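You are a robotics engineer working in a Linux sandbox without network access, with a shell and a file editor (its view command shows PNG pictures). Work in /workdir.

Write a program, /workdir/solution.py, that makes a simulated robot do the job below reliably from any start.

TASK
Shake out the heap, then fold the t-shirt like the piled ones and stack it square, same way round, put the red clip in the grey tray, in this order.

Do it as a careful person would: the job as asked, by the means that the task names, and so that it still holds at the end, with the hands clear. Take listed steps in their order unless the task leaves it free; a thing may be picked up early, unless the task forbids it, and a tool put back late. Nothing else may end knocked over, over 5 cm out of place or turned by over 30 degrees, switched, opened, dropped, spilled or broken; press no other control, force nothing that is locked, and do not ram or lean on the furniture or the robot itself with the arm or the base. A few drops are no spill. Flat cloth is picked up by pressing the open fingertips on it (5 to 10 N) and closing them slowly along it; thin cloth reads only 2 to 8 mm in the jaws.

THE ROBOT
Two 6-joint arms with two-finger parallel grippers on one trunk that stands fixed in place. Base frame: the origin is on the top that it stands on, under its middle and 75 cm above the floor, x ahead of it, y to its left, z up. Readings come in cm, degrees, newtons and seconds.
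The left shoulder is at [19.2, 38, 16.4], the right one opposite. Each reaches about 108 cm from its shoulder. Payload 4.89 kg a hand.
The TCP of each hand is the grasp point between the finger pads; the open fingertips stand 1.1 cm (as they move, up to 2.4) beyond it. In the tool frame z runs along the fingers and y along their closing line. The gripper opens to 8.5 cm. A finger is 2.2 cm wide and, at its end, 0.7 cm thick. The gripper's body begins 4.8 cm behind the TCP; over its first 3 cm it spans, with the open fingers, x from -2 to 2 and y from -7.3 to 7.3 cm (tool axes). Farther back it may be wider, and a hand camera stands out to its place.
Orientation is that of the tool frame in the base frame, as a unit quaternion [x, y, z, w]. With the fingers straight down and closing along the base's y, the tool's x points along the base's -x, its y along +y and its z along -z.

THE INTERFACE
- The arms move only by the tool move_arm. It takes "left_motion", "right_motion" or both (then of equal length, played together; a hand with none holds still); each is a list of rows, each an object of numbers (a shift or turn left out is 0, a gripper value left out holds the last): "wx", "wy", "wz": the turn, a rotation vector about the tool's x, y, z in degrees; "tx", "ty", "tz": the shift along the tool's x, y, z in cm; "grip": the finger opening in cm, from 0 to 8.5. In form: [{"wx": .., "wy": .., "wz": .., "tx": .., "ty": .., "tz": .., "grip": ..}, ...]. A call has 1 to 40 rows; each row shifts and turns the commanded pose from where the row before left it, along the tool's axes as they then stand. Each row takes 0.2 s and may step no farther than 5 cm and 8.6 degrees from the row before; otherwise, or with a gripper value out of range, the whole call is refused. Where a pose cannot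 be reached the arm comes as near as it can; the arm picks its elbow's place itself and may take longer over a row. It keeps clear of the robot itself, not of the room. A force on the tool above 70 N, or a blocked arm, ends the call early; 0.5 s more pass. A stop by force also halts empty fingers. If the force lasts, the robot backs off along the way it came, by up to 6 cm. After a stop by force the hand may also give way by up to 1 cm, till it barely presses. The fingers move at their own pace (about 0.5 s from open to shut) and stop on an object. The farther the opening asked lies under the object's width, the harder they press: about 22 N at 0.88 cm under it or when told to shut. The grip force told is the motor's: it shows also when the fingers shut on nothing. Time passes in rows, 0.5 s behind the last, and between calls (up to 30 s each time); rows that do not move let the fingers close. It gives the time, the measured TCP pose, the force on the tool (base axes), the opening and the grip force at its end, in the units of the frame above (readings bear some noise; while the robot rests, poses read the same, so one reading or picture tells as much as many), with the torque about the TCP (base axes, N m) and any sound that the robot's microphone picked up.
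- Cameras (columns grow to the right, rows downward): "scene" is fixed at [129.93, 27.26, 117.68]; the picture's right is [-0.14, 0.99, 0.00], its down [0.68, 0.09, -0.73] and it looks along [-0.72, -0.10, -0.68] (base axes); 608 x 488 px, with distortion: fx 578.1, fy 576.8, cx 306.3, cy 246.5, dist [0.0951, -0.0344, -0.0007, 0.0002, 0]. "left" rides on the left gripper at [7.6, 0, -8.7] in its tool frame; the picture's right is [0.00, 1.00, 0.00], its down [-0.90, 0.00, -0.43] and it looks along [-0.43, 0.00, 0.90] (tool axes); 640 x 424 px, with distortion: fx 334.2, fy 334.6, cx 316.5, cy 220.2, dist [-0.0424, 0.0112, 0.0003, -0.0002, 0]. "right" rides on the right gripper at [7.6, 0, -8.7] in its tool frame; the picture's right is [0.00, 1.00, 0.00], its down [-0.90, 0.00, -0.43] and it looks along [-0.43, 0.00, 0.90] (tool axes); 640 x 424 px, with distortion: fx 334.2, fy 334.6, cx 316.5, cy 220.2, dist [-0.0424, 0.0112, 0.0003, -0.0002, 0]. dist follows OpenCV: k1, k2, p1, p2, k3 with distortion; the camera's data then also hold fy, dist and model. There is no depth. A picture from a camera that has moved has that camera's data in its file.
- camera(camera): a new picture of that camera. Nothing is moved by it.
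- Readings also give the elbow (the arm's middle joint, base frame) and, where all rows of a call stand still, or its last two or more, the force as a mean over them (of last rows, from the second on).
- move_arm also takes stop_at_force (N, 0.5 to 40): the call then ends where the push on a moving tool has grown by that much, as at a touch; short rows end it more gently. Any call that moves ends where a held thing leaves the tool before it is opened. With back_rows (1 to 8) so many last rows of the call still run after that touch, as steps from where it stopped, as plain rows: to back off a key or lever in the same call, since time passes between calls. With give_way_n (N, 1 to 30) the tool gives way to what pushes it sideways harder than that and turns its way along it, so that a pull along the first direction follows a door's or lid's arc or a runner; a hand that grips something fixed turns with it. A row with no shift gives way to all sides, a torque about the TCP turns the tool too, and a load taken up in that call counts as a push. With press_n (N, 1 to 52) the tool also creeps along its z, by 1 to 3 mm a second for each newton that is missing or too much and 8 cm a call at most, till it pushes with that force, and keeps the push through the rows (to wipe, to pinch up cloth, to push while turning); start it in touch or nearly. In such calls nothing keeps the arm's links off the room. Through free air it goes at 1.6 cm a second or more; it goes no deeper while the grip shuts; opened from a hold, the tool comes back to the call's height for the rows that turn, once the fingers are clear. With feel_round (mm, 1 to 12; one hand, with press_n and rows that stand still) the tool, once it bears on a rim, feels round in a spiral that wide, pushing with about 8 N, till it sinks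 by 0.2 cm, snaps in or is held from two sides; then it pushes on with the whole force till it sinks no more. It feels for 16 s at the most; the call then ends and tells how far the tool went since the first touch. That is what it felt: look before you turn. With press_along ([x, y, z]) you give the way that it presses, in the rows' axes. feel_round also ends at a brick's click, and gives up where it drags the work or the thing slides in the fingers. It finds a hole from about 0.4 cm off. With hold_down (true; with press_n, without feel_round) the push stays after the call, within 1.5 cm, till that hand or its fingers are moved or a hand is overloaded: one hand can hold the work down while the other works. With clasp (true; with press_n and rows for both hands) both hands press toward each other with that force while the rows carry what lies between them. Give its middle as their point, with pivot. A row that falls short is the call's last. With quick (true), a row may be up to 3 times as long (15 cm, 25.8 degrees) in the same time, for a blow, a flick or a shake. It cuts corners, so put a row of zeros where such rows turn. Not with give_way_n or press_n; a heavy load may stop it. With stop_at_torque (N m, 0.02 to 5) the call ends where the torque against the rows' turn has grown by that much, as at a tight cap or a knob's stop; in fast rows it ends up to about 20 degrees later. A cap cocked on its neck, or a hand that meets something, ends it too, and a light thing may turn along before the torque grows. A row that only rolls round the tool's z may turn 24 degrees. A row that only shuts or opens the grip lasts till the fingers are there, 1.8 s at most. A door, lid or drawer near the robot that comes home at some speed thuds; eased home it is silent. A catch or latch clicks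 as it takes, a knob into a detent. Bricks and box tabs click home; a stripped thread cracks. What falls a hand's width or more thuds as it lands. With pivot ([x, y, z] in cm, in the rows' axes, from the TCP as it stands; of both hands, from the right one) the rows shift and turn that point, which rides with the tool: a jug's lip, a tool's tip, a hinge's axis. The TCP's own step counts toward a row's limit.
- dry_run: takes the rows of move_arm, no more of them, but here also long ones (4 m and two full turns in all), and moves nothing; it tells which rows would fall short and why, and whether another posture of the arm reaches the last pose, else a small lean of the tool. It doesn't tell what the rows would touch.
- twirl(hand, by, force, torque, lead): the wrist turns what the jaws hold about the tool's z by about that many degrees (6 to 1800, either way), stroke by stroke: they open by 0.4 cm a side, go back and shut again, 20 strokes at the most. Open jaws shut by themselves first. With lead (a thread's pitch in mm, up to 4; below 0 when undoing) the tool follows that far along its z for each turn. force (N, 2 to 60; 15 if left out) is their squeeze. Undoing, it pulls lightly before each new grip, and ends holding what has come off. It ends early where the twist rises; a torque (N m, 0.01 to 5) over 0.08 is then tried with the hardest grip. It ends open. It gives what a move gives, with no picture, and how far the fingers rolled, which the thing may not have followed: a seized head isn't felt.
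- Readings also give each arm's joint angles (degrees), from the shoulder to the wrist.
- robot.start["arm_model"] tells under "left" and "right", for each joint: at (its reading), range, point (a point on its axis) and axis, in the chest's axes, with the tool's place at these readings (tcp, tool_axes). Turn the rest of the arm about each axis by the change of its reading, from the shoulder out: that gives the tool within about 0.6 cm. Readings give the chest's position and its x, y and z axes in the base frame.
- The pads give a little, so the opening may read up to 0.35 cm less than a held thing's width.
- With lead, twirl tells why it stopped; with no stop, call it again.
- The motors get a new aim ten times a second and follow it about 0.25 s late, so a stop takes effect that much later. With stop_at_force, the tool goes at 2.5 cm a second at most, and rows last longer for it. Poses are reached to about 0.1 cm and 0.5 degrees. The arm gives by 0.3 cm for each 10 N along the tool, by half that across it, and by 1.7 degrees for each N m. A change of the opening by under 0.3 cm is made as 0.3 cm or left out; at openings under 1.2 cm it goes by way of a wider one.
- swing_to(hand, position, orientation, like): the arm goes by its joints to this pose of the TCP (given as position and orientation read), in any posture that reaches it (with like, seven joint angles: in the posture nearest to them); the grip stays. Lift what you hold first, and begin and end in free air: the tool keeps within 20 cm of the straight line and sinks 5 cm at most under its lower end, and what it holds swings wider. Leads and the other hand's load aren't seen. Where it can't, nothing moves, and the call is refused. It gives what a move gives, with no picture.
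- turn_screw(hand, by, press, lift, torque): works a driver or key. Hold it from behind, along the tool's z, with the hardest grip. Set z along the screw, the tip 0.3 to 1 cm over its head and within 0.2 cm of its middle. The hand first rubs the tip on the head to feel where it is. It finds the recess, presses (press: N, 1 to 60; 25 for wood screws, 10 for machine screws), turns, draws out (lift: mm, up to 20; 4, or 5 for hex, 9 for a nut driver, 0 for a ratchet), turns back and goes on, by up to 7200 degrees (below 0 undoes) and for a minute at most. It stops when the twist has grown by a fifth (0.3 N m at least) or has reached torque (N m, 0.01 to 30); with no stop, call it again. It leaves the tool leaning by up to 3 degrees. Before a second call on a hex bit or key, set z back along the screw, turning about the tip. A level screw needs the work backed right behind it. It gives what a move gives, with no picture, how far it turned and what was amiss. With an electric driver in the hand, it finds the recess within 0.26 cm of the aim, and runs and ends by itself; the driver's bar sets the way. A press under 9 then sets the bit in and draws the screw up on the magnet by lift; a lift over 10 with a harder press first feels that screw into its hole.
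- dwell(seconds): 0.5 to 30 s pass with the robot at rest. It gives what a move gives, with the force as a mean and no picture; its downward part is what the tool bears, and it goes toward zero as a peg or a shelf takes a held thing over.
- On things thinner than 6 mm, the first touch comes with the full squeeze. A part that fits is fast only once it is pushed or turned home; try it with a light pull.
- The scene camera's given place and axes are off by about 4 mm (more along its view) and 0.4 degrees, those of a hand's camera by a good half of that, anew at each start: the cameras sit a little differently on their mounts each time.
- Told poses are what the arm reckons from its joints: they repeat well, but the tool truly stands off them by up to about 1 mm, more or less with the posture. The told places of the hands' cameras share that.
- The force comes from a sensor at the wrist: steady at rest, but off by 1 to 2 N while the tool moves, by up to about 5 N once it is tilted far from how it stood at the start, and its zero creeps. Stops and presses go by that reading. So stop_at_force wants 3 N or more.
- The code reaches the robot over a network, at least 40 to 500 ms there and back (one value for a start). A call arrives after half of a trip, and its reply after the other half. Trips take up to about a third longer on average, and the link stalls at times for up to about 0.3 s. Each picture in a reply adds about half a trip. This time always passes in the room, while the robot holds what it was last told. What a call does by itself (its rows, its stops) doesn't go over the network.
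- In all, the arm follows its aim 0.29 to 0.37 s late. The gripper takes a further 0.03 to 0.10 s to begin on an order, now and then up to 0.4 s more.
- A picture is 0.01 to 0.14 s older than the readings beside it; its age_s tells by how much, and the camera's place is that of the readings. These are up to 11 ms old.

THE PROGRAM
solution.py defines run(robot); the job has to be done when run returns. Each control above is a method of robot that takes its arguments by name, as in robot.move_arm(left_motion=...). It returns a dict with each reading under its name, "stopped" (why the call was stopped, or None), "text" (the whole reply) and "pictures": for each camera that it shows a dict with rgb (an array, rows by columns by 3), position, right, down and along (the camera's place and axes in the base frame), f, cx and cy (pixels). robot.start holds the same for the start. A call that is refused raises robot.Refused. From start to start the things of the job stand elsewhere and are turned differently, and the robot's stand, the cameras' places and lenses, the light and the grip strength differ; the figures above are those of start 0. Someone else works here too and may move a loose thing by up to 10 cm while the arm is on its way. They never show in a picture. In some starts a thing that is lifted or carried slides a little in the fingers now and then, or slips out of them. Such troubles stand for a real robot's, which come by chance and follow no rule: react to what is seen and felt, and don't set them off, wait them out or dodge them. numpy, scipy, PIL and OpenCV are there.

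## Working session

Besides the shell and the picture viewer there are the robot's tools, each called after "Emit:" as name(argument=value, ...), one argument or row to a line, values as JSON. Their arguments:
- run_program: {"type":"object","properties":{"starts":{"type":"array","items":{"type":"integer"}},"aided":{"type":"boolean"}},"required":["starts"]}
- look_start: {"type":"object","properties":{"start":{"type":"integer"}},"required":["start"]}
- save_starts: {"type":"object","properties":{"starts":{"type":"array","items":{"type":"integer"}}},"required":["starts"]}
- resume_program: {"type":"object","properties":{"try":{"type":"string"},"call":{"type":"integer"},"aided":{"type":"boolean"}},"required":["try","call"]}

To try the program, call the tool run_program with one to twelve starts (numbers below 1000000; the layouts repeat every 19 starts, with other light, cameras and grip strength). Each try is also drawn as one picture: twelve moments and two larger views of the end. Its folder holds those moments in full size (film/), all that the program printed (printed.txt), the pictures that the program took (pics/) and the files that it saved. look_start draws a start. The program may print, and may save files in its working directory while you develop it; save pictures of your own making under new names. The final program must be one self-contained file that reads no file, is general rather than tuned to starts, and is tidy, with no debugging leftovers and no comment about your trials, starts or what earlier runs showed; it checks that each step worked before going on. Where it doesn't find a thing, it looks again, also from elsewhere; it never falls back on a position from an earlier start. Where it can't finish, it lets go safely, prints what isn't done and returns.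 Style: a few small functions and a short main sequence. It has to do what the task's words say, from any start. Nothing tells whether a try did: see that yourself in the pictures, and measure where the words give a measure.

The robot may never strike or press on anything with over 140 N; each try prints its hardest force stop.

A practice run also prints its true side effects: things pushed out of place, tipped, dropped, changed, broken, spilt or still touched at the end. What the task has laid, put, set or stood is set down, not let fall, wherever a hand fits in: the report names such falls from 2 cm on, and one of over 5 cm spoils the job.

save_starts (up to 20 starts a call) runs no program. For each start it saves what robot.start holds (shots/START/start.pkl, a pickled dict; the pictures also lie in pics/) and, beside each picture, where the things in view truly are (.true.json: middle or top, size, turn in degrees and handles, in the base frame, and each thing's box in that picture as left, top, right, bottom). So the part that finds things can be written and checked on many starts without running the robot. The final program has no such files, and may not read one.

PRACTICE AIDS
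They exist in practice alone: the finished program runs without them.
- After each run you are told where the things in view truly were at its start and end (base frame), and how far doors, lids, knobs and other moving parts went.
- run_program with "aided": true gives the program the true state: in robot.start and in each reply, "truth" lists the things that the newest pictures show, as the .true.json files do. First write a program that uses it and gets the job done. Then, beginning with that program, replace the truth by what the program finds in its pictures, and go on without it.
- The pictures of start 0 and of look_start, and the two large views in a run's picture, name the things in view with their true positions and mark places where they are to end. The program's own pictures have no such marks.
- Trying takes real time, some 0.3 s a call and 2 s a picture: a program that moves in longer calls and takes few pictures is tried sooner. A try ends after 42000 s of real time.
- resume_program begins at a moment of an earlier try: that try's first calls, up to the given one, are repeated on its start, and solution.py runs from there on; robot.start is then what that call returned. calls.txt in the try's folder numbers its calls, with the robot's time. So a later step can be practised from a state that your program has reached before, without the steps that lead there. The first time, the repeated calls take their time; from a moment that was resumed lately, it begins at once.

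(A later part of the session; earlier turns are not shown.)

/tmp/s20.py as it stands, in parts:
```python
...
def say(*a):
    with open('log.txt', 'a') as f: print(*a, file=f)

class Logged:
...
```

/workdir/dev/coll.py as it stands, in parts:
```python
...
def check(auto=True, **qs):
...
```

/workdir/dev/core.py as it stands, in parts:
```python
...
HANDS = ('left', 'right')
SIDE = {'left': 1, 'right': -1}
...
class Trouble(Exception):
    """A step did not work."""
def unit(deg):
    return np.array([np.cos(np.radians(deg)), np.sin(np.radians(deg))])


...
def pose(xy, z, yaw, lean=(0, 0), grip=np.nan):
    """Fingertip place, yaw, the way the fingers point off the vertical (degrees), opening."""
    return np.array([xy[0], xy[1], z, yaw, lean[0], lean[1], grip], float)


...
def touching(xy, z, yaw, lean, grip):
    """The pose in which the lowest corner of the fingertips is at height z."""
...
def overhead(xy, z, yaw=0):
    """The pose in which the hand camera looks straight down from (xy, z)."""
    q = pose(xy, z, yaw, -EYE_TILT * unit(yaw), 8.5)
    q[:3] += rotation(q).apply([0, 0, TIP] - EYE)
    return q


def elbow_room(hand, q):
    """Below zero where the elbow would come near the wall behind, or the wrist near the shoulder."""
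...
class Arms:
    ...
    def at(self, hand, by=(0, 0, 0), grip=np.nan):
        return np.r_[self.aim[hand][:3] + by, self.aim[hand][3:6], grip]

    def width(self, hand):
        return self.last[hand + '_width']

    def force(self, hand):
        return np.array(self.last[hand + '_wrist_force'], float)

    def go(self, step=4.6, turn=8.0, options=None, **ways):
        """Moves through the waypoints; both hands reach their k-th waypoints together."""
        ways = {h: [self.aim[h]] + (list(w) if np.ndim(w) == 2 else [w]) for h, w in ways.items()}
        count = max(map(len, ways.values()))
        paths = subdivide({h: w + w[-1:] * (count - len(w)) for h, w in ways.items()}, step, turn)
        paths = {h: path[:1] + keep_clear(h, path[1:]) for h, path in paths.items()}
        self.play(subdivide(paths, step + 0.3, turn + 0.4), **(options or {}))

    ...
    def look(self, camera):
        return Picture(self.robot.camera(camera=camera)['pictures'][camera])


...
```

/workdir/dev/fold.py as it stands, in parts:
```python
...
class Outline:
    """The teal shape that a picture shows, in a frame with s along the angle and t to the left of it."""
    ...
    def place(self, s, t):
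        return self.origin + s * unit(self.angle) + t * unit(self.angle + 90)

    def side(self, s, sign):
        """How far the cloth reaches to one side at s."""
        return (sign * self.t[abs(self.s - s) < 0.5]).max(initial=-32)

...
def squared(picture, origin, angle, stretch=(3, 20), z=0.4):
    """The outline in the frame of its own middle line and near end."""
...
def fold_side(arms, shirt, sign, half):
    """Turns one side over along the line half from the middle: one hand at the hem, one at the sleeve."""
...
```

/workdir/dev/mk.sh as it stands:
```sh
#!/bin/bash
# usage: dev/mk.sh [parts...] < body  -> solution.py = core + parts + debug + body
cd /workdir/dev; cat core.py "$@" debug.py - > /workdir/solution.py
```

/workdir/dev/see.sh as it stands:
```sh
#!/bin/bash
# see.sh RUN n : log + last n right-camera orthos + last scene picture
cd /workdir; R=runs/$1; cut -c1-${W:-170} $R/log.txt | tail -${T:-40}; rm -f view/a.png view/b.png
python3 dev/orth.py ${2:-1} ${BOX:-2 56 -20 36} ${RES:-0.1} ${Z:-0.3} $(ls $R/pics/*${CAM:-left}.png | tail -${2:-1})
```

```bash
cd /workdir; cat dev/orth.py dev/mont.py dev/coll.py dev/layouts.py; python3 dev/layouts.py; ls shots/5 shots/5/pics; cat shots/5/pics/*scene.true.json | head -120
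```

```text
import sys, json, os; sys.path.insert(0,'/workdir/dev')
from lib_old import *
def load(f):
    p = json.load(open(f[:-4] + '.json')); p['rgb'] = cv2.imread(f)[..., ::-1].copy(); return Cam(p)
if __name__ == '__main__':
    # orth.py cols x0 x1 y0 y1 res z files...
    cols = int(sys.argv[1]); x0, x1, y0, y1, res, z = map(float, sys.argv[2:8]); ims = []
    for f in sys.argv[8:]:
        im = load(f).ortho(x0, x1, y0, y1, z, res)[..., ::-1].astype(float)
        im = np.clip(im * 190 / np.percentile(im[..., 1], 90), 0, 255).astype(np.uint8).copy()
        for g in range(int(np.ceil(x0 / 5)) * 5, int(x1), 5):
            cv2.putText(im, str(g), (0, int((g - x0) / res) + 4), 0, 0.35, (255, 255, 255), 1)
            for k in range(int(np.ceil(y0 / 5)) * 5, int(y1), 5): cv2.circle(im, (int((k - y0) / res), int((g - x0) / res)), 1, (255, 255, 255), -1)
        for k in range(int(np.ceil(y0 / 10)) * 10, int(y1), 10): cv2.putText(im, str(k), (int((k - y0) / res) - 6, im.shape[0] - 3), 0, 0.35, (255, 255, 255), 1)
        cv2.putText(im, f.split('/')[1] + ' ' + os.path.basename(f)[:-4], (20, 12), 0, 0.4, (0, 255, 255), 1); ims.append(im)
    while len(ims) % cols: ims.append(ims[0] * 0)
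    cv2.imwrite('/workdir/view/a.png', np.vstack([np.hstack(ims[i:i + cols]) for i in range(0, len(ims), cols)]))
import sys, glob, cv2, numpy as np, os
# usage: mont.py out cols width files...
out, cols, w = sys.argv[1], int(sys.argv[2]), int(sys.argv[3])
ims = []
for f in sys.argv[4:]:
    im = cv2.imread(f); s = w / im.shape[1]
    im = cv2.resize(im, None, fx=s, fy=s, interpolation=cv2.INTER_AREA if s < 1 else cv2.INTER_CUBIC)[:, :w]
    g = float(os.environ.get('GAIN', 1)); im = np.clip(im * g, 0, 255).astype(np.uint8)
    lab = os.path.basename(f)[:-4]
    if os.environ.get('DIRS'): lab = f.split('/')[1].split('_', 1)[-1] + ' ' + lab
    cv2.putText(im, lab, (3, 14), 0, 0.45, (0, 255, 255), 1); ims.append(im)
h = max(i.shape[0] for i in ims)
ims = [cv2.copyMakeBorder(i, 0, h - i.shape[0], 0, w - i.shape[1], 0) for i in ims]
while len(ims) % cols: ims.append(ims[0] * 0)
cv2.imwrite('/workdir/view/' + out + '.png', np.vstack([np.hstack(ims[i:i + cols]) for i in range(0, len(ims), cols)]))
import sys; sys.path.insert(0, '/workdir/dev')
from core import *
M = np.diag([1., -1, 1])
def links(hand, q):
    p, R = tool(q); A = R.as_matrix()
    if hand == 'left': p = M @ p; A = M @ A @ M
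    z = A[:, 2]; w2 = p - 24.2 * z; base = np.array([6, -42, 16.4]); d = w2 - base; r = np.hypot(*d[:2])
    if r < 13.3: return None
    q1 = np.arctan2(d[1], d[0]) - np.arcsin(13.3 / r)
    u = np.array([np.cos(q1), np.sin(q1), 0]); n = np.array([-u[1], u[0], 0]); up = np.array([0, 0, 1.])
    a5 = np.cross(z, n); a5 /= np.linalg.norm(a5); w1 = w2 - 10 * a5 - 13.3 * n
    f, h = (w1 - base) @ u, (w1 - base)[2]; D = np.hypot(f, h)
    if D > 81.3 or D < 11.8: return None
    el = np.arctan2(h, f) + np.arccos((42.5**2 + D * D - 39.2**2) / (85 * D))
    e = base + 42.5 * (np.cos(el) * u + np.sin(el) * up); x, y = A[:, 0], A[:, 1]
    x0 = -a5; q6 = np.degrees(np.arctan2(np.cross(x0, x) @ z, x0 @ x))
    L = dict(base=(base - 10 * up, base + 2 * up, 6.5), shoulder=(base, base + 14 * n, 6.2), upper=(base + 13.8 * n, e + 13.8 * n, 5.2), elbow=(e + 14 * n, e, 6.0), fore=(e + 0.7 * n, w1 + 0.7 * n, 4.0),
             w1=(w1, w1 + 13.3 * n, 4.0), w2=(w1 + 13.3 * n - 2 * a5, w2, 4.0), w3=(w2 - 2 * z, p - 10 * z, 4.0), bar=(p - 6 * z - 5 * y, p - 6 * z + 5 * y, 2.3), fing=(p - 5 * z, p + 1 * z, 1.5), cam=(p - 10 * z + 4 * x, p - 9.5 * z + 8 * x, 2.5))
    if hand == 'left': L = {k: (M @ a, M @ b, r) for k, (a, b, r) in L.items()}
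    return L, round(q6), round(D), round(np.degrees(q1))
T = np.linspace(0, 1, 15)[:, None]
def gap(a, b):
    P = a[0] + T * (a[1] - a[0]); d = b[1] - b[0]; t = np.clip((P - b[0]) @ d / (d @ d), 0, 1)
    return np.linalg.norm(P - b[0] - t[:, None] * d, axis=1).min() - a[2] - b[2]
POLE = dict(pole=(np.zeros(3), np.array([0, 0, 150.]), 2.0), foot=(np.array([0, 0, 0.]), np.array([0, 0, 2.]), 5.0))
def check(auto=True, **qs):
    out = []; Ls = {}; info = []
    for h, q in qs.items():
        if auto: q = leaned(h, q, lean_needed(h, q))
        r = links(h, q)
        if r is None: return -99, h + ' unreachable'
        L = Ls[h] = r[0]; info.append(f'{h[0]}: q1={r[3]} q6={r[1]} D={r[2]} room={elbow_room(h, q):.0f}')
        out += [(gap(L[a], b), f'{h[0]}.{a}-{k}') for a in L if a != 'base' for k, b in POLE.items()]
        out += [(gap(L[a], L[b]), f'{h[0]}.{a}-{b}') for a in ('w2', 'w3', 'bar', 'fing', 'cam') for b in ('base', 'shoulder', 'upper')]
        out += [(gap(L[a], L['fore']), f'{h[0]}.{a}-fore') for a in ('bar', 'cam', 'fing')]
    if len(Ls) == 2: out += [(gap(a, b), f'l.{i}-r.{j}') for i, a in Ls['left'].items() for j, b in Ls['right'].items()]
    g, w = min(out); return round(g, 1), w + '  ' + ' '.join(info)
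def tcp(p, yaw, lean=(0, 0)):
    q = pose(p, p[2], yaw, lean); q[:3] += rotation(q).apply([0, 0, TIP]); return q
if __name__ == '__main__':
    print('limit', check(False, left=tcp((17.1, 20, 12.3), -180, (-26, 0)), right=tcp((39.3, 20.2, 13.3), 0, (0, 5))))
    print('limit', check(False, left=tcp((17.1, 20, 12.3), -180, (-26, 0)), right=tcp((39.3, 20.2, 13.3), 0)))
    for p, yaw, l, d, res in (((11, 24), 0, 28, 180, '2.4'), ((14, 24), 0, 22, 180, '1.1'), ((14, 28), 0, 28, 180, '3.1'), ((11, 28), -45, 26, 135, '0.4'), ((11, 24), -45, 20, 135, 'ok'), ((14, 31), -45, 26, 135, 'ok'), ((11, 28), -180, 36, 180, 'j6'), ((11, 28), 135, 26, 135, 'ok')):
        print(res, check(False, left=touching(p, 0.1, yaw, l * unit(d), 4)))
    for p, yaw, res in (((10, 0), 0, '1.0'), ((10, 5), 0, 'ok'), ((10, -4), 0, 'ok'), ((13, 0), 0, 'ok')): print(res, check(False, right=touching(p, 0.1, yaw, (0, 0), 4)))
    for c, yaw, res in (((49, 8, 2.6), 0, 'ok'), ((28, 8, 20), 0, 'ok'), ((18, -30, 7), 0, 'no'), ((44, -30, 28), 0, 'ok'), ((19, -33, 7), 20, 'no'), ((38, -24, 28), 20, 'ok'), ((17, -9, 7), -30, 'ok'), ((38, -22, 28), -30, 'ok')):
        print(res, c, check(False, **{h: tcp(np.array(c) + np.r_[SIDE[h] * 7.3 * unit(90 + yaw), 0], yaw - 90 * SIDE[h]) for h in HANDS}))
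import json, glob, numpy as np, cv2
S=3.0; tiles=[]
for s in range(19):
    things={}
    for f in glob.glob(f'shots/{s}/pics/*.true.json'):
        for t in json.load(open(f))['things']:
            things[(t['name'], tuple(t.get('centre', t.get('top'))))]=t
    im=np.full((int(75*S),int(140*S),3),255,np.uint8)
    P=lambda x,y:(int((y+55)*S),int((x+15)*S))
    for g in range(-50,90,10): cv2.line(im,P(-15,g),P(60,g),(230,230,230) if g else (180,180,180),1)
    for g in range(0,60,10): cv2.line(im,P(g,-55),P(g,85),(230,230,230),1)
    for c,r in (((6,42),7.5),((6,-42),7.5),((0,0),5)): cv2.circle(im,P(*c),int(r*S),(80,80,80),-1)
    out=[]
    for (n,c),t in sorted(things.items(), key=lambda e:e[0][1][2]):
        col={'red clip':(0,0,255),'folded teal t-shirt':(140,140,0),'clip tray':(100,100,100),'teal t-shirt':(0,160,0),'washcloth':(200,100,255)}.get(n,(0,140,200))
        if 'corners' in t: pts=[P(*p[:2]) for p in t['corners']]
        elif 'centre' in t and 'size' in t:
            a=np.radians(t.get('yaw',0)); u=np.array([np.cos(a),np.sin(a)]); v=np.array([-u[1],u[0]])
            pts=[P(*(np.array(c[:2])+i*u*t['size'][0]/2+j*v*t['size'][1]/2)) for i,j in ((1,1),(1,-1),(-1,-1),(-1,1))]
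        else: continue
        cv2.polylines(im,[np.array(pts)],True,col,2)
    cv2.putText(im,str(s),(3,18),0,0.7,(0,0,0),2); cv2.rectangle(im,(0,0),(im.shape[1]-1,im.shape[0]-1),(0,0,0),1)
    tiles.append(im)
tiles.append(tiles[0]*0)
cv2.imwrite('view/a.png',np.vstack([np.hstack(tiles[i:i+4]) for i in range(0,20,4)]))
shots/5:
pics
start.pkl

shots/5/pics:
000_left.json
000_left.png
000_left.true.json
000_right.json
000_right.png
000_right.true.json
000_scene.json
000_scene.png
000_scene.true.json
{"time_s": 0.0, "things": [{"name": "teal t-shirt", "centre": [26.9, 10.1, 3.7], "corners": [[19.1, 7.9, 0.8], [32.2, -0.5, 0.6], [31.4, 18.5, 0.4], [19.9, 20.5, 0.5]], "top_z": 12.4, "own_corners": [[18.9, 10.1, 0.2], [26.3, 11.3, 0.1], [31.8, 0.7, 0.1], [21.5, 18.3, 0.1]], "lies_open": 0.19, "neck": [35.2, 8.8, 0.5], "box": [181, 257, 293, 342]}, {"name": "red clip", "centre": [34.6, 49.0, 1.6], "size": [5.6, 2.6, 2.0], "yaw": 120.0, "tilt": 0, "foot_top_z": [0.6, 2.6], "box": [423, 325, 457, 351]}, {"name": "grey tray", "top": [34.0, 38.6, 1.0], "size": [9.4, 9.4], "yaw": 4.0}, {"name": "clip tray", "centre": [34.0, 38.6, 2.0], "size": [10.0, 10.0, 2.8], "yaw": 4.0, "tilt": 0, "foot_top_z": [0.6, 3.4], "box": [355, 310, 415, 356]}, {"name": "returns board", "centre": [29.6, 43.5, 0.3], "size": [12.0, 22.0, 0.6], "yaw": 97.0, "tilt": 0, "foot_top_z": [0.0, 0.6], "box": [368, 290, 452, 367]}, {"name": "washcloth", "centre": [17.0, 59.8, 2.2], "corners": [[9.5, 55.0, 1.6], [21.6, 51.6, 1.1], [26.3, 66.8, 0.3], [15.3, 66.6, 1.6]], "top_z": 6.2, "own_corners": [[18.1, 64.6, 0.3], [10.9, 55.8, 0.3], [20.4, 57.7, 3.9], [26.3, 66.8, 0.3]], "lies_open": 0.28, "box": [442, 258, 527, 318]}, {"name": "folded teal t-shirt", "centre": [28.8, -29.5, 3.7], "size": [18.9, 22.9, 2.1], "yaw":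 86.0, "tilt": 0, "foot_top_z": [2.7, 4.8], "box": [-4, 267, 99, 340]}, {"name": "folded teal t-shirt", "centre": [28.9, -28.3, 1.6], "size": [18.9, 22.9, 2.1], "yaw": 84.0, "tilt": 0, "foot_top_z": [0.4, 2.8], "box": [-5, 284, 104, 353]}, {"name": "stock board", "centre": [29.5, -29.1, 0.3], "size": [23.0, 27.0, 0.6], "yaw": 85.0, "tilt": 0, "foot_top_z": [0.0, 0.6], "box": [-5, 277, 122, 369]}]}
```

View /workdir/start0/pics/000_scene.png

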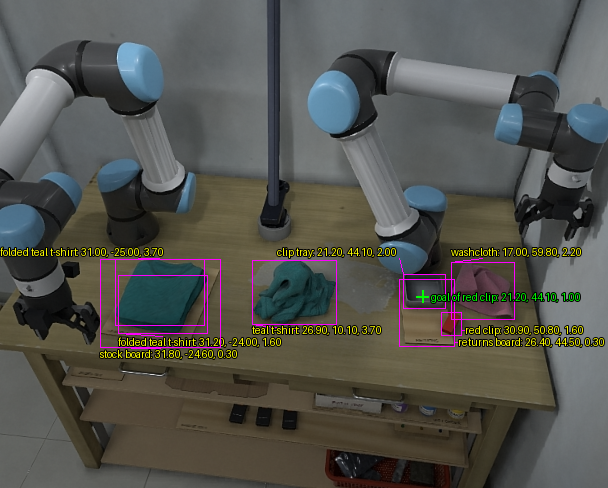

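View /workdir/view/a.png

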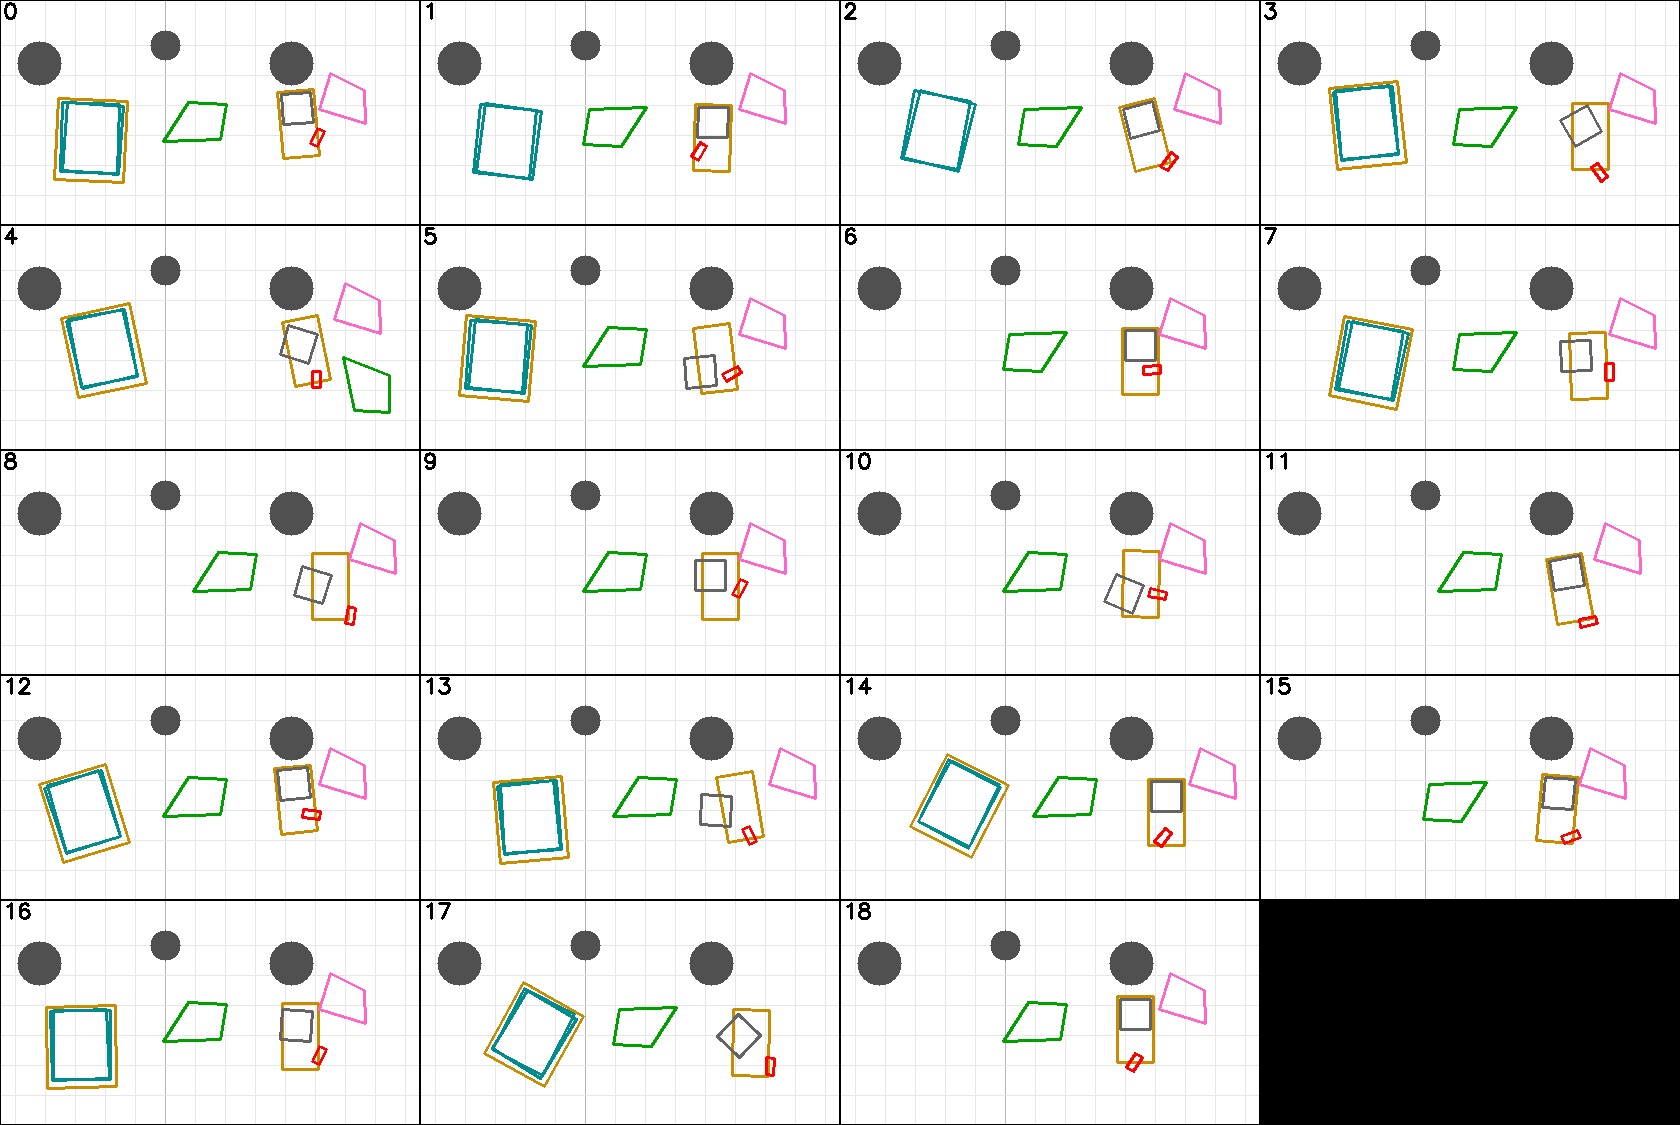

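```bash
cd /workdir; ls runs/004_start0 runs/004_start0/pics runs/022_start5 | head -70; sed -n '/^def view/,$p' runs/022_start5/solution.py; cut -c1-200 runs/022_start5/log.txt;  sed -n '/^def view/,/^def run/p' runs/023_start5/solution.py
```

```text
runs/004_start0:
calls.txt
film
film.png
pics
printed.txt
solution.py

runs/004_start0/pics:
000_left.json
000_left.png
000_right.json
000_right.png
000_scene.json
000_scene.png

runs/022_start5:
calls.txt
film
film.png
log.txt
pics
printed.txt
solution.py
[1] move t=64 (8s) L [40.  23.6 48.5] F[ 0. -0. -0.] w0.32 R [40.1 -5.7 48.5] F[ 0. -1. -1.] w0.24 
[2] move t=66 (20s) L [40.  23.6 49.5] F[ 0.  0. -1.] w0.32 R [40.  -5.7 49.5] F[ 0. -0. -2.] w0.24 
[3] look scene {'own_corners': [[40.0, -7.4, 47.8], [40.0, 24.7, 47.1], [36.5, 27.5, 13.2], [37.9, -7.6, 11.6]], 'neck': [40.5, 8.9, 6.5], 'lies_open': 0.12, 'top_z': 48.6}
[4] move t=72 (41s) L [13.2 23.   5.4] F[ 2.  0. -1.] w0.32 R [13.2 -5.8  5.2] F[ 1. -1. -1.] w0.24 
[5] look scene {'own_corners': [[13.2, -7.5, 3.6], [12.8, 24.7, 3.5], [44.2, 33.0, 1.0], [47.6, -9.9, 0.1]], 'neck': [52.2, 9.4, -1.4], 'lies_open': 0.94, 'top_z': 4.4}
[6] move t=75 (36s) L [32.  23.6 48.5] F[ 1. -0. -0.] w0.32 R [32.  -5.7 48.3] F[ 1. -0. -1.] w0.24 
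[7] move t=77 (22s) L [25.9 23.7 10.5] F[1. 0. 0.] w0.32 R [26.2 -5.7 10.4] F[ 0. -0. -1.] w0.24 
[8] look scene {'own_corners': [[26.2, -7.5, 8.7], [25.8, 24.7, 8.1], [47.8, 28.9, -6.0], [49.8, -5.4, -8.3]], 'neck': [49.7, 9.4, -13.8], 'lies_open': 0.62, 'top_z': 9.5}
[9] move t=79 (21s) L [13.2 23.   5.4] F[ 2.  0. -1.] w0.32 R [13.2 -5.7  5.3] F[ 1. -1. -1.] w0.24 
[10] look scene {'own_corners': [[13.2, -7.5, 3.6], [12.9, 24.7, 3.5], [44.8, 32.8, 0.9], [48.3, -5.8, 0.9]], 'neck': [52.4, 9.3, -1.5], 'lies_open': 0.94, 'top_z': 4.4}
[11] move t=83 (41s) L [46.  23.6 49.5] F[ 0.  0. -0.] w0.32 R [45.9 -5.7 49.4] F[ 1. -1. -1.] w0.24 
[12] look scene {'own_corners': [[45.9, -7.4, 47.7], [46.0, 24.7, 47.1], [45.8, 28.2, 12.4], [44.9, -7.1, 11.4]], 'neck': [44.9, 8.9, 6.1], 'lies_open': 0.11, 'top_z': 48.5}
[13] move t=87 (50s) L [13.2 22.9  5.5] F[ 2.  1. -1.] w0.32 R [13.2 -5.8  5.2] F[ 1. -0. -1.] w0.24 
[14] look scene {'own_corners': [[13.2, -7.5, 3.6], [12.9, 24.6, 3.6], [41.8, 28.9, 0.1], [44.0, -6.5, 0.1]], 'neck': [47.7, 10.0, 0.2], 'lies_open': 0.83, 'top_z': 4.4}
def view(a):
    a.go(right=pose((38, -22), 22, 45), left=[pose((38, 24), 25, -45), overhead((38, 10), 62)])
    return a.look('left')

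def run(robot):
```

```bash
cd /workdir; cat > dev/grip.py <<'EOF'


def pinch(arms, opening=4.0, push=6.0, height=0.0, **at):
    """Presses the open fingertips on the cloth and draws the outer one to the inner one.

    at: hand=(place of the inner finger, direction of the outer one, yaw, lean)."""
    def fingers(hand, grip, z):
        inner, out, yaw, lean = at[hand]
        return touching(np.array(inner) + np.array(out) * grip / 2, height + z, yaw, lean, grip)
    hands = list(at)
    for attempt in range(3):
        arms.go(**{h: fingers(h, opening, 5) for h in hands})
        free = {h: arms.force(h)[2] for h in hands}
        arms.go(**{h: [fingers(h, opening, z) for z in (2, 0.7, 0.1)] for h in hands})
        sink = {h: np.clip((push + 3 * attempt - arms.force(h)[2] + free[h]) / 30, 0, 0.5) for h in hands}
        arms.go(**{h: [fingers(h, opening * f, 0.1 - sink[h]) for f in (1, 0.75, 0.5, 0.25, 0, 0)] for h in hands})
        hands = [h for h in hands if arms.width(h) < 0.08]
        if not hands:
            return
        arms.go(**{h: arms.at(h, (0, 0, 4)) for h in hands})
    raise Trouble('the fingers did not get the cloth')


def release(arms, *hands, opening=3.0):
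    arms.go(**{h: [arms.at(h, (0, 0, up), opening * f) for up, f in ((0.3, 0.5), (0.6, 1), (1.2, 1), (8, 1))] for h in hands})
EOF
dev/mk.sh grip.py fold.py <<'EOF'

def view(a, xy=(38, 10)):
    a.go(right=pose((38, -22), 22, 45), left=[pose((38, 24), 25, -45), overhead(xy, 62)])
    return a.look('left')

def show(sh):
    say('shape', sh.origin.round(1), round(sh.angle, 1), [(s, round(float(sh.side(s, 1)), 1), round(float(sh.side(s, -1)), 1)) for s in range(2, 42, 6)], round(sh.s.max(), 1))

def run(robot):
    a = Arms(Logged(robot))
    sh = Outline(view(a), (10.2, 8.5), 0.65); show(sh)
    a.go(left=pose((32, 26), 22, -70))
    fold_side(a, sh, 1, 9.4)
    sh = squared(view(a), sh.origin, sh.angle, (6, 36), 0.8); show(sh)
    a.look('scene')
EOF
python3 - <<'EOF'
import sys; sys.path.insert(0,'/workdir/dev')
from coll import *
# hem pinch options
for ang in (0,10):
  for y0 in (9,12):
    o=np.array([10.,y0]); u=unit(ang); v=unit(ang+90)
    for name,(yl,yr),(ll,lr),t,s in (('alongx',(-90,90),((0,0),(0,0)),6.5,0),('alongx115',(-90,110),((0,0),(0,0)),6.5,0),('alongy',(-172,0),((-14,-6),(-14,8)),9.4,2.5),('alongy',(-172,0),((-14,0),(-14,10)),9.4,2.5),('alongy',(0,0),((-20,-4),(-20,8)),9.4,2.5),('alongy',(0,0),((-14,0),(-14,10)),9.4,2.5)):
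        print(ang,y0,name,yl,ll,check(False,left=touching(o+s*u+t*v,0,yl+ang,ll,4),right=touching(o+s*u-t*v,0,yr+ang,lr,4)))
print()
for c,ang in (((28.8,-29.5),-4),((26,-30),6),((28,-27),18),((28,-16),-29),((26,-21),13),((33,-25),0)):
    u=unit(ang); v=unit(ang+90); c=np.array(c)
    for s,z in ((-13,24),(-8,22),(0,15),(10,6)):
        best=[]
        for lean in (20,30,40,50,60):
            g=check(False,**{h:pose(c+s*u+SIDE[h]*6.5*v,z,ang-90*SIDE[h],-lean*u-SIDE[h]*4*v) for h in HANDS})
            room=min(elbow_room(h,pose(c+s*u+SIDE[h]*6.5*v,z,ang-90*SIDE[h],-lean*u-SIDE[h]*4*v)) for h in HANDS)
            best.append(f'{lean}:{g[0]} {g[1].split()[0]} {room:.0f}')
        print(c,ang,s,z,best)
EOF
```

```text
0 9 alongx -90 (0, 0) (np.float64(1.1), 'r.bar-foot  l: q1=52 q6=-38 D=17 room=-1 r: q1=68 q6=-22 D=34 room=12')
0 9 alongx115 -90 (0, 0) (np.float64(1.0), 'r.bar-foot  l: q1=52 q6=-38 D=17 room=-1 r: q1=68 q6=-42 D=34 room=12')
0 9 alongy -172 (-14, -6) (np.float64(3.4), 'r.cam-pole  l: q1=25 q6=-148 D=16 room=-1 r: q1=52 q6=51 D=30 room=13')
0 9 alongy -172 (-14, 0) (np.float64(3.6), 'r.cam-pole  l: q1=32 q6=-141 D=18 room=2 r: q1=51 q6=51 D=29 room=13')
0 9 alongy 0 (-20, -4) (np.float64(4.8), 'l.cam-shoulder  l: q1=25 q6=23 D=18 room=2 r: q1=49 q6=47 D=31 room=14')
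0 9 alongy 0 (-14, 0) (np.float64(3.6), 'r.cam-pole  l: q1=32 q6=31 D=18 room=2 r: q1=51 q6=51 D=29 room=13')
0 12 alongx -90 (0, 0) (np.float64(1.4), 'r.w2-pole  l: q1=46 q6=-44 D=14 room=-1 r: q1=69 q6=-21 D=37 room=13')
0 12 alongx115 -90 (0, 0) (np.float64(1.4), 'r.w2-pole  l: q1=46 q6=-44 D=14 room=-1 r: q1=69 q6=-41 D=37 room=13')
0 12 alongy -172 (-14, -6) (np.float64(2.3), 'l.w2-upper  l: q1=17 q6=-156 D=14 room=-1 r: q1=54 q6=54 D=32 room=14')
0 12 alongy -172 (-14, 0) (np.float64(3.1), 'r.cam-pole  l: q1=25 q6=-148 D=16 room=-1 r: q1=54 q6=54 D=31 room=14')
0 12 alongy 0 (-20, -4) (np.float64(1.1), 'l.cam-shoulder  l: q1=17 q6=16 D=16 room=-1 r: q1=51 q6=50 D=33 room=15')
0 12 alongy 0 (-14, 0) (np.float64(2.5), 'l.cam-shoulder  l: q1=25 q6=24 D=16 room=-1 r: q1=54 q6=54 D=31 room=14')
10 9 alongx -90 (0, 0) (np.float64(1.7), 'r.bar-foot  l: q1=54 q6=-26 D=17 room=-1 r: q1=66 q6=-34 D=34 room=12')
10 9 alongx115 -90 (0, 0) (np.float64(2.0), 'r.bar-foot  l: q1=54 q6=-26 D=17 room=-1 r: q1=66 q6=-54 D=34 room=12')
10 9 alongy -172 (-14, -6) (np.float64(2.7), 'l.w2-upper  l: q1=27 q6=-136 D=15 room=-1 r: q1=50 q6=40 D=31 room=14')
10 9 alongy -172 (-14, 0) (np.float64(4.9), 'l.w2-upper  l: q1=33 q6=-130 D=17 room=-0 r: q1=50 q6=39 D=30 room=13')
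10 9 alongy 0 (-20, -4) (np.float64(4.9), 'l.w2-upper  l: q1=26 q6=34 D=17 room=-1 r: q1=48 q6=36 D=32 room=15')
10 9 alongy 0 (-14, 0) (np.float64(4.9), 'l.w2-upper  l: q1=33 q6=42 D=17 room=-0 r: q1=50 q6=39 D=30 room=13')
10 12 alongx -90 (0, 0) (np.float64(1.9), 'l.w2-upper  l: q1=49 q6=-31 D=14 room=-1 r: q1=68 q6=-32 D=37 room=13')
10 12 alongx115 -90 (0, 0) (np.float64(1.9), 'l.w2-upper  l: q1=49 q6=-31 D=14 room=-1 r: q1=68 q6=-52 D=37 room=13')
10 12 alongy -172 (-14, -6) (np.float64(1.6), 'l.w2-upper  l: q1=18 q6=-145 D=13 room=-1 r: q1=53 q6=43 D=33 room=15')
10 12 alongy -172 (-14, 0) (np.float64(3.3), 'l.w2-upper  l: q1=26 q6=-137 D=15 room=-1 r: q1=52 q6=42 D=33 room=14')
10 12 alongy 0 (-20, -4) (np.float64(1.0), 'l.cam-shoulder  l: q1=18 q6=26 D=15 room=-1 r: q1=50 q6=39 D=35 room=16')
10 12 alongy 0 (-14, 0) (np.float64(2.7), 'l.cam-shoulder  l: q1=26 q6=35 D=15 room=-1 r: q1=52 q6=42 D=33 room=14')

[ 28.8 -29.5] -4 -13 24 ['20:2.6 r.fing-shoulder -9', '30:3.2 r.fing-shoulder -6', '40:3.6 r.fing-shoulder -2', '50:3.8 r.fing-shoulder 3', '60:3.9 r.fing-shoulder 8']
[ 28.8 -29.5] -4 -8 22 ['20:5.3 r.fing-shoulder -6', '30:6.0 r.fing-shoulder -2', '40:6.5 r.fing-shoulder 3', '50:6.5 l.w3-r.w3 9', '60:6.4 l.w3-r.w3 14']
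[ 28.8 -29.5] -4 0 15 ['20:6.7 l.w3-r.w3 3', '30:6.7 l.w3-r.w3 9', '40:6.6 l.w3-r.w3 15', '50:6.5 l.w3-r.w3 20', '60:6.4 l.w3-r.w3 26']
[ 28.8 -29.5] -4 10 6 ['20:6.7 l.w3-r.w3 20', '30:6.7 l.w3-r.w3 25', '40:6.6 l.w3-r.w3 30', '50:6.5 l.w3-r.w3 35', '60:6.4 l.w3-r.w3 40']
[ 26 -30] 6 -13 24 ['20:-0.7 l.fing-r.upper -7', '30:0.3 l.fing-r.upper -7', '40:0.7 l.fing-r.upper -3', '50:0.8 l.fing-r.upper 1', '60:0.6 l.fing-r.upper 6']
[ 26 -30] 6 -8 22 ['20:2.7 l.fing-r.shoulder -7', '30:3.3 l.fing-r.shoulder -3', '40:3.8 l.fing-r.shoulder 2', '50:4.2 l.fing-r.shoulder 7', '60:4.5 l.fing-r.shoulder 13']
[ 26 -30] 6 0 15 ['20:6.7 l.w3-r.w3 1', '30:6.7 l.w3-r.w3 7', '40:6.6 l.w3-r.w3 13', '50:6.5 l.w3-r.w3 19', '60:6.4 l.w3-r.w3 25']
[ 26 -30] 6 10 6 ['20:6.7 l.w3-r.w3 19', '30:6.7 l.w3-r.w3 24', '40:6.6 l.w3-r.w3 29', '50:6.5 l.w3-r.w3 35', '60:6.4 l.w3-r.w3 38']
[ 28 -27] 18 -13 24 ['20:2.3 l.fing-r.upper -8', '30:3.0 l.fing-r.upper -4', '40:3.4 l.fing-r.upper 1', '50:3.5 l.fing-r.upper 6', '60:3.3 l.fing-r.upper 12']
[ 28 -27] 18 -8 22 ['20:5.3 l.fing-r.shoulder -4', '30:6.2 l.fing-r.shoulder 1', '40:6.6 l.w3-r.w3 7', '50:6.5 l.w3-r.w3 13', '60:6.4 l.w3-r.w3 18']
[ 28 -27] 18 0 15 ['20:6.7 l.w3-r.w3 7', '30:6.7 l.w3-r.w3 13', '40:6.6 l.w3-r.w3 19', '50:6.5 l.w3-r.w3 24', '60:6.4 l.w3-r.w3 29']
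[ 28 -27] 18 10 6 ['20:6.7 l.w3-r.w3 24', '30:6.7 l.w3-r.w3 28', '40:6.6 l.w3-r.w3 31', '50:6.5 l.w3-r.w3 34', '60:6.4 l.w3-r.w3 37']
[ 28 -16] -29 -13 24 ['20:6.7 l.w3-r.w3 -11', '30:6.7 l.w3-r.w3 -8', '40:6.6 l.w3-r.w3 -5', '50:6.5 l.w3-r.w3 -0', '60:6.4 l.w3-r.w3 5']
[ 28 -16] -29 -8 22 ['20:6.7 l.w3-r.w3 -8', '30:6.7 l.w3-r.w3 -5', '40:6.6 l.w3-r.w3 0', '50:6.5 l.w3-r.w3 5', '60:6.4 l.w3-r.w3 9']
[ 28 -16] -29 0 15 ['20:6.7 l.w3-r.w3 -0', '30:6.7 l.w3-r.w3 4', '40:6.6 l.w3-r.w3 9', '50:6.5 l.w3-r.w3 14', '60:6.4 l.w3-r.w3 20']
[ 28 -16] -29 10 6 ['20:6.7 l.w3-r.w3 14', '30:6.7 l.w3-r.w3 19', '40:6.6 l.w3-r.w3 24', '50:6.5 l.w3-r.w3 29', '60:6.4 l.w3-r.w3 34']
[ 26 -21] 13 -13 24 ['20:4.6 r.fing-shoulder -10', '30:5.2 r.fing-shoulder -5', '40:5.6 r.fing-shoulder 0', '50:5.8 r.fing-shoulder 5', '60:6.0 r.fing-shoulder 10']
[ 26 -21] 13 -8 22 ['20:6.7 l.w3-r.w3 -4', '30:6.7 l.w3-r.w3 1', '40:6.6 l.w3-r.w3 6', '50:6.5 l.w3-r.w3 11', '60:6.4 l.w3-r.w3 16']
[ 26 -21] 13 0 15 ['20:6.7 l.w3-r.w3 5', '30:6.7 l.w3-r.w3 11', '40:6.6 l.w3-r.w3 17', '50:6.5 l.w3-r.w3 22', '60:6.4 l.w3-r.w3 27']
[ 26 -21] 13 10 6 ['20:6.7 l.w3-r.w3 21', '30:6.7 l.w3-r.w3 26', '40:6.6 l.w3-r.w3 30', '50:6.5 l.w3-r.w3 34', '60:6.4 l.w3-r.w3 37']
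[ 33 -25] 0 -13 24 ['20:6.7 l.w3-r.w3 -6', '30:6.7 l.w3-r.w3 -1', '40:6.6 l.w3-r.w3 4', '50:6.5 l.w3-r.w3 9', '60:6.4 l.w3-r.w3 15']
[ 33 -25] 0 -8 22 ['20:6.7 l.w3-r.w3 -1', '30:6.7 l.w3-r.w3 4', '40:6.6 l.w3-r.w3 10', '50:6.5 l.w3-r.w3 15', '60:6.4 l.w3-r.w3 21']
[ 33 -25] 0 0 15 ['20:6.7 l.w3-r.w3 10', '30:6.7 l.w3-r.w3 15', '40:6.6 l.w3-r.w3 21', '50:6.5 l.w3-r.w3 26', '60:6.4 l.w3-r.w3 32']
[ 33 -25] 0 10 6 ['20:6.7 l.w3-r.w3 26', '30:6.7 l.w3-r.w3 30', '40:6.6 l.w3-r.w3 35', '50:6.5 l.w3-r.w3 40', '60:6.4 l.w3-r.w3 43']
```

Emit:
resume_program(
  try="023_start5",
  call=54,
  aided=true,
)

```text
start 5: the program ran to its end; ended at 139 s after 15 calls; force stops 0; side effects: none; picture: runs/025_start5/film.png
truly, at the start (base frame, cm): teal t-shirt middle [26.9, 10.1, 3.7], its own corners (two of the hem, then the upper outer ends) [[18.9, 10.1, 0.2], [26.3, 11.3, 0.1], [31.8, 0.7, 0.1], [21.5, 18.3, 0.1]], the middle of its top edge [35.2, 8.8, 0.5], 19% lying open; red clip middle [34.6, 49.0, 1.6], turned 120.0 degrees; grey tray top [34.0, 38.6, 1.0], turned 4.0 degrees; clip tray middle [34.0, 38.6, 2.0], turned 4.0 degrees; returns board middle [29.6, 43.5, 0.3], turned 97.0 degrees; washcloth middle [17.0, 59.8, 2.2], its own corners [[18.1, 64.6, 0.3], [10.9, 55.8, 0.3], [20.4, 57.7, 3.9], [26.3, 66.8, 0.3]], 28% lying open; folded teal t-shirt middle [28.8, -29.5, 3.7], turned 86.0 degrees; folded teal t-shirt middle [28.9, -28.3, 1.6], turned 84.0 degrees; stock board middle [29.5, -29.1, 0.3], turned 85.0 degrees
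truly, at the end (base frame, cm): teal t-shirt middle [32.2, 8.9, 0.8], its own corners (two of the hem, then the upper outer ends) [[10.8, 3.7, 2.7], [12.1, 16.7, 4.2], [42.4, 4.6, 2.8], [45.4, 8.2, 2.3]], the middle of its top edge [51.5, 9.5, 0.1], 50% lying open; red clip middle [34.6, 49.0, 1.6], turned 120.0 degrees; grey tray top [34.0, 38.6, 1.0], turned 4.0 degrees; folded teal t-shirt middle [28.8, -29.5, 3.7], turned 86.0 degrees; folded teal t-shirt middle [28.9, -28.3, 1.6], turned 84.0 degrees; stock board middle [29.5, -29.1, 0.3], turned 85.0 degrees; left drawer of the table middle [30.2, -26.0, -9.5], slid to 0.0 (shut 0.0, open 31.0)
truly, parts that move: right drawer of the table slides from 0 (shut) to 310 (open) mm: 0 at the start, 0 to 0 on the way, 0 at the end; left drawer of the table slides from 0 (shut) to 310 (open) mm: 0 at the start, 0 to 0 on the way, 0 at the end; brown mailer right outer wall turns from 90 (shut) to 0 (open) degrees: -0 at the start, -0 to -0 on the way, -0 at the end; brown mailer right wall top turns from 90 (shut) to 0 (open) degrees: 0 at the start, 0 to 0 on the way, 0 at the end; brown mailer right inner wall turns from 90 (shut) to 0 (open) degrees: 0 at the start, 0 to 0 on the way, 0 at the end; brown mailer left outer wall turns from 90 (shut) to 0 (open) degrees: -0 at the start, -0 to -0 on the way, -0 at the end; brown mailer front wall turns from 90 (shut) to 0 (open) degrees: 0 at the start, 0 to 0 on the way, 0 at the end; brown mailer right front ear turns from 90 (shut) to 0 (open) degrees: -0 at the start, -0 to -0 on the way, -0 at the end
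```

```bash
cd /workdir; W=230 dev/see.sh 025_start5 2; tail -3 runs/025_start5/calls.txt
```

```text
[1] move t=105 (3s) L [41.1 10.1 51. ] F[ 1.  0. -0.] w8.48 R [ 38.  -22.   24.5] F[ 0. -0. -1.] w2.97 
[2] look left {'own_corners': [[11.0, 2.9, 2.7], [10.1, 23.9, 0.3], [42.7, 32.8, 1.1], [45.9, 7.3, 2.3]], 'neck': [51.7, 9.0, -0.3], 'lies_open': 0.74, 'top_z': 3.0}
shape [10.2  8.5] 0.7 [(2, 15.4, 10.0), (8, 15.2, 9.8), (14, 15.4, 9.4), (20, 15.6, 9.4), (26, 20.8, 9.0), (32, 24.4, 8.8), (38, 15.4, 8.6)] 42.6
[3] move t=108 (3s) L [32.3 25.9 24.5] F[1. 0. 0.] w8.48 
fold 1 {'left': (3.5, np.float64(13.399999999999835), 0.8), 'right': (np.float64(30.750267379679006), np.float64(21.899999999999803), 1.4)} {'left': array([-25.70426327,  -3.91035162]), 'right': array([-15.9989704 ,  -0.18151035])
[4] move t=113 (4s) L [14.8 21.7 10.2] F[2. 1. 1.] w8.48 R [44.7 -5.  18.3] F[ 0. -1. -1.] w2.97 
[5] move t=117 (3s) R [41.4 30.6 12.3] F[ 1. -1. -0.] w2.97 
[6] move t=118 (1s) L [14.7 23.8  7.5] F[2. 0. 0.] w4.00 R [41.3 32.6  7.4] F[ 0. -0. -0.] w3.97 
[7] move t=119 (10s) L [14.6 24.   2.7] F[1. 0. 2.] w4.05 R [41.3 32.7  2.6] F[ 1. -0.  3.] w4.00 
[8] move t=121 (37s) L [14.7 22.   2.8] F[1. 2. 4.] w0.24 R [41.4 30.7  2.8] F[-0.  2.  5.] w0.24 
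[9] move t=125 (69s) L [14.8 13.5  3.6] F[1. 1. 2.] w0.24 R [41.7  5.1  4. ] F[ 1. -0. -0.] w0.27 
[10] move t=127 (26s) L [14.8 13.5 11.6] F[1. 0. 0.] w3.05 R [41.7  5.1 12. ] F[ 1. -1. -1.] w2.97 
[11] move t=130 (2s) R [ 44.1 -11.   20.5] F[ 0. -0. -0.] w2.97 
[12] move t=134 (4s) L [30.3 28.9 20.5] F[ 0.  0. -0.] w3.05 
[13] move t=138 (4s) L [41.1 10.1 50.9] F[1. 1. 0.] w8.53 R [ 38.1 -22.   24.5] F[ 0. -0. -0.] w2.97 
[14] look left {'own_corners': [[10.8, 3.7, 2.7], [12.1, 16.7, 4.2], [42.4, 4.6, 2.8], [45.4, 8.2, 2.3]], 'neck': [51.5, 9.5, 0.1], 'lies_open': 0.5, 'top_z': 4.2}
shape [9.8 8.4] 1.2 [(2, 9.4, 9.2), (8, 9.0, 9.0), (14, 8.8, 8.8), (20, 8.6, 8.8), (26, 8.6, 8.4), (32, 8.4, 8.4), (38, 8.2, 8.2)] 42.8
[15] look scene {'own_corners': [[10.8, 3.7, 2.7], [12.1, 16.7, 4.2], [42.4, 4.6, 2.8], [45.4, 8.2, 2.3]], 'neck': [51.5, 9.5, 0.1], 'lies_open': 0.5, 'top_z': 4.2}
67 138.2 s move_arm
68 138.3 s camera
69 138.5 s camera
```

View /workdir/view/a.png

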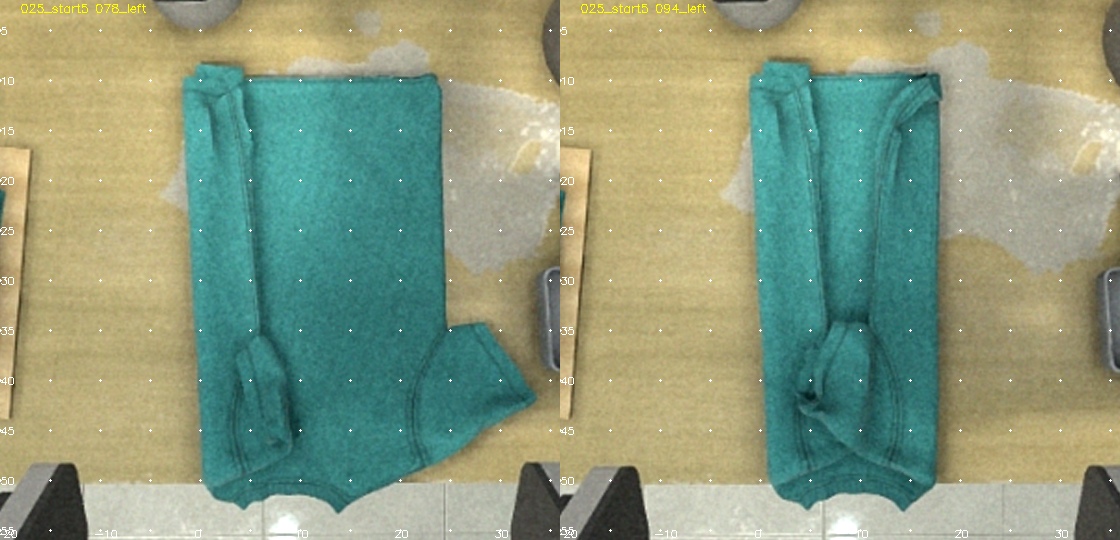

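```bash
cd /workdir; cat > dev/exp.py <<'EOF'


def view(a, xy=(38, 10)):
    a.go(right=pose((38, -22), 22, 45), left=[pose((38, 24), 25, -45), overhead(xy, 62)])
    return a.look('left')

def show(sh):
    say('shape', sh.origin.round(1), round(sh.angle, 1), [(s, round(float(sh.side(s, 1)), 1), round(float(sh.side(s, -1)), 1)) for s in range(2, 42, 6)], round(sh.s.min(), 1), round(sh.s.max(), 1))

def pair(mid, z, angle, half, lean=0, grip=np.nan, spread=4):
    u, v = unit(angle), unit(angle + 90)
    return {h: pose(np.array(mid) + SIDE[h] * half * v, z, angle - 90 * SIDE[h], lean * u - SIDE[h] * spread * v, grip) for h in HANDS}

def both(a, *pairs, **kw):
    a.go(**{h: [p[h] for p in pairs] for h in HANDS}, **kw)
EOF
dev/mk.sh grip.py fold.py exp.py <<'EOF'

def run(robot):
    a = Arms(Logged(robot))
    sh = Outline(a.look('left'), (9.8, 8.4), 1.2, 0.8)
    u, v = unit(sh.angle), unit(sh.angle + 90)
    leans = {'left': np.array([-14., 0]), 'right': np.array([-14., 10])}
    s0, fold = 3.0, 19.6
    spots = {h: sh.place(s0, SIDE[h] * (sh.side(s0, SIDE[h]) - 2.5)) for h in HANDS}
    a.go(left=[pose((34, 22), 25, 0), pose(spots['left'] + 2 * v, 10, sh.angle, leans['left'])], right=[pose((30, -8), 18, 0), pose(spots['right'] - 2 * v, 10, sh.angle, leans['right'])])
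    pinch(a, **{h: (spots[h], SIDE[h] * v, sh.angle, leans[h]) for h in HANDS})
    r = fold - s0
    a.go(**{h: [touching(spots[h] + u * r * (1 - np.cos(t)), 0.76 * r * np.sin(t) + 2.0 * t / np.pi, sh.angle, leans[h], 0) for t in np.linspace(0, np.pi, 11)[1:]] for h in HANDS})
    a.look('scene')
    release(a, *HANDS)
    p = view(a)
    sh = squared(p, sh.place(fold, 0), sh.angle, (2, 16), 1.2); show(sh)
    a.look('scene')
    # transfer
    u, v = unit(sh.angle), unit(sh.angle + 90)
    both(a, pair(sh.place(4, 0), 22, sh.angle, 9), pair(sh.place(0, 0), 10, sh.angle, 6.5, 12))
    pinch(a, opening=5, **{h: (sh.place(3, SIDE[h] * 6.5), -u, sh.angle - 90 * SIDE[h], 12 * u - SIDE[h] * 4 * v) for h in HANDS})
    both(a, pair(sh.place(5, 0), 8, sh.angle, 6.5, 6), pair(sh.place(14, 0), 22, sh.angle, 6.5, -10), pair(sh.place(14, 0), 31, sh.angle, 6.5, -25))
    a.look('scene')
    c, ang = np.array([28.8, -29.5]), -4; w = unit(ang)
    both(a, pair((24, -10), 31, ang, 6.5, -35), pair(c - 11 * w, 31, ang, 6.5, -50))
    a.look('scene')
    both(a, pair(c - 11 * w, 25, ang, 6.5, -50), pair(c - 4 * w, 22, ang, 6.5, -45), pair(c + 3 * w, 15, ang, 6.5, -40))
    a.look('scene')
    both(a, pair(c + 7.5 * w, 9, ang, 6.5, -40), pair(c + 9.5 * w, 6, ang, 6.5, -40))
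    a.look('scene')
    a.go(**{h: [a.at(h, (*(0.3 * w), 0.2), 2), a.at(h, (*(1 * w), 0.8), 3), a.at(h, (*(3 * w), 3), 3), a.at(h, (*(4 * w), 10), 3)] for h in HANDS})
    a.go(left=pose((40, 10), 25, -45), right=[pose((42, -32), 25, 45), overhead((33, -28), 45)])
    a.look('right'); a.look('scene')
EOF
```

```text
(no output)
```

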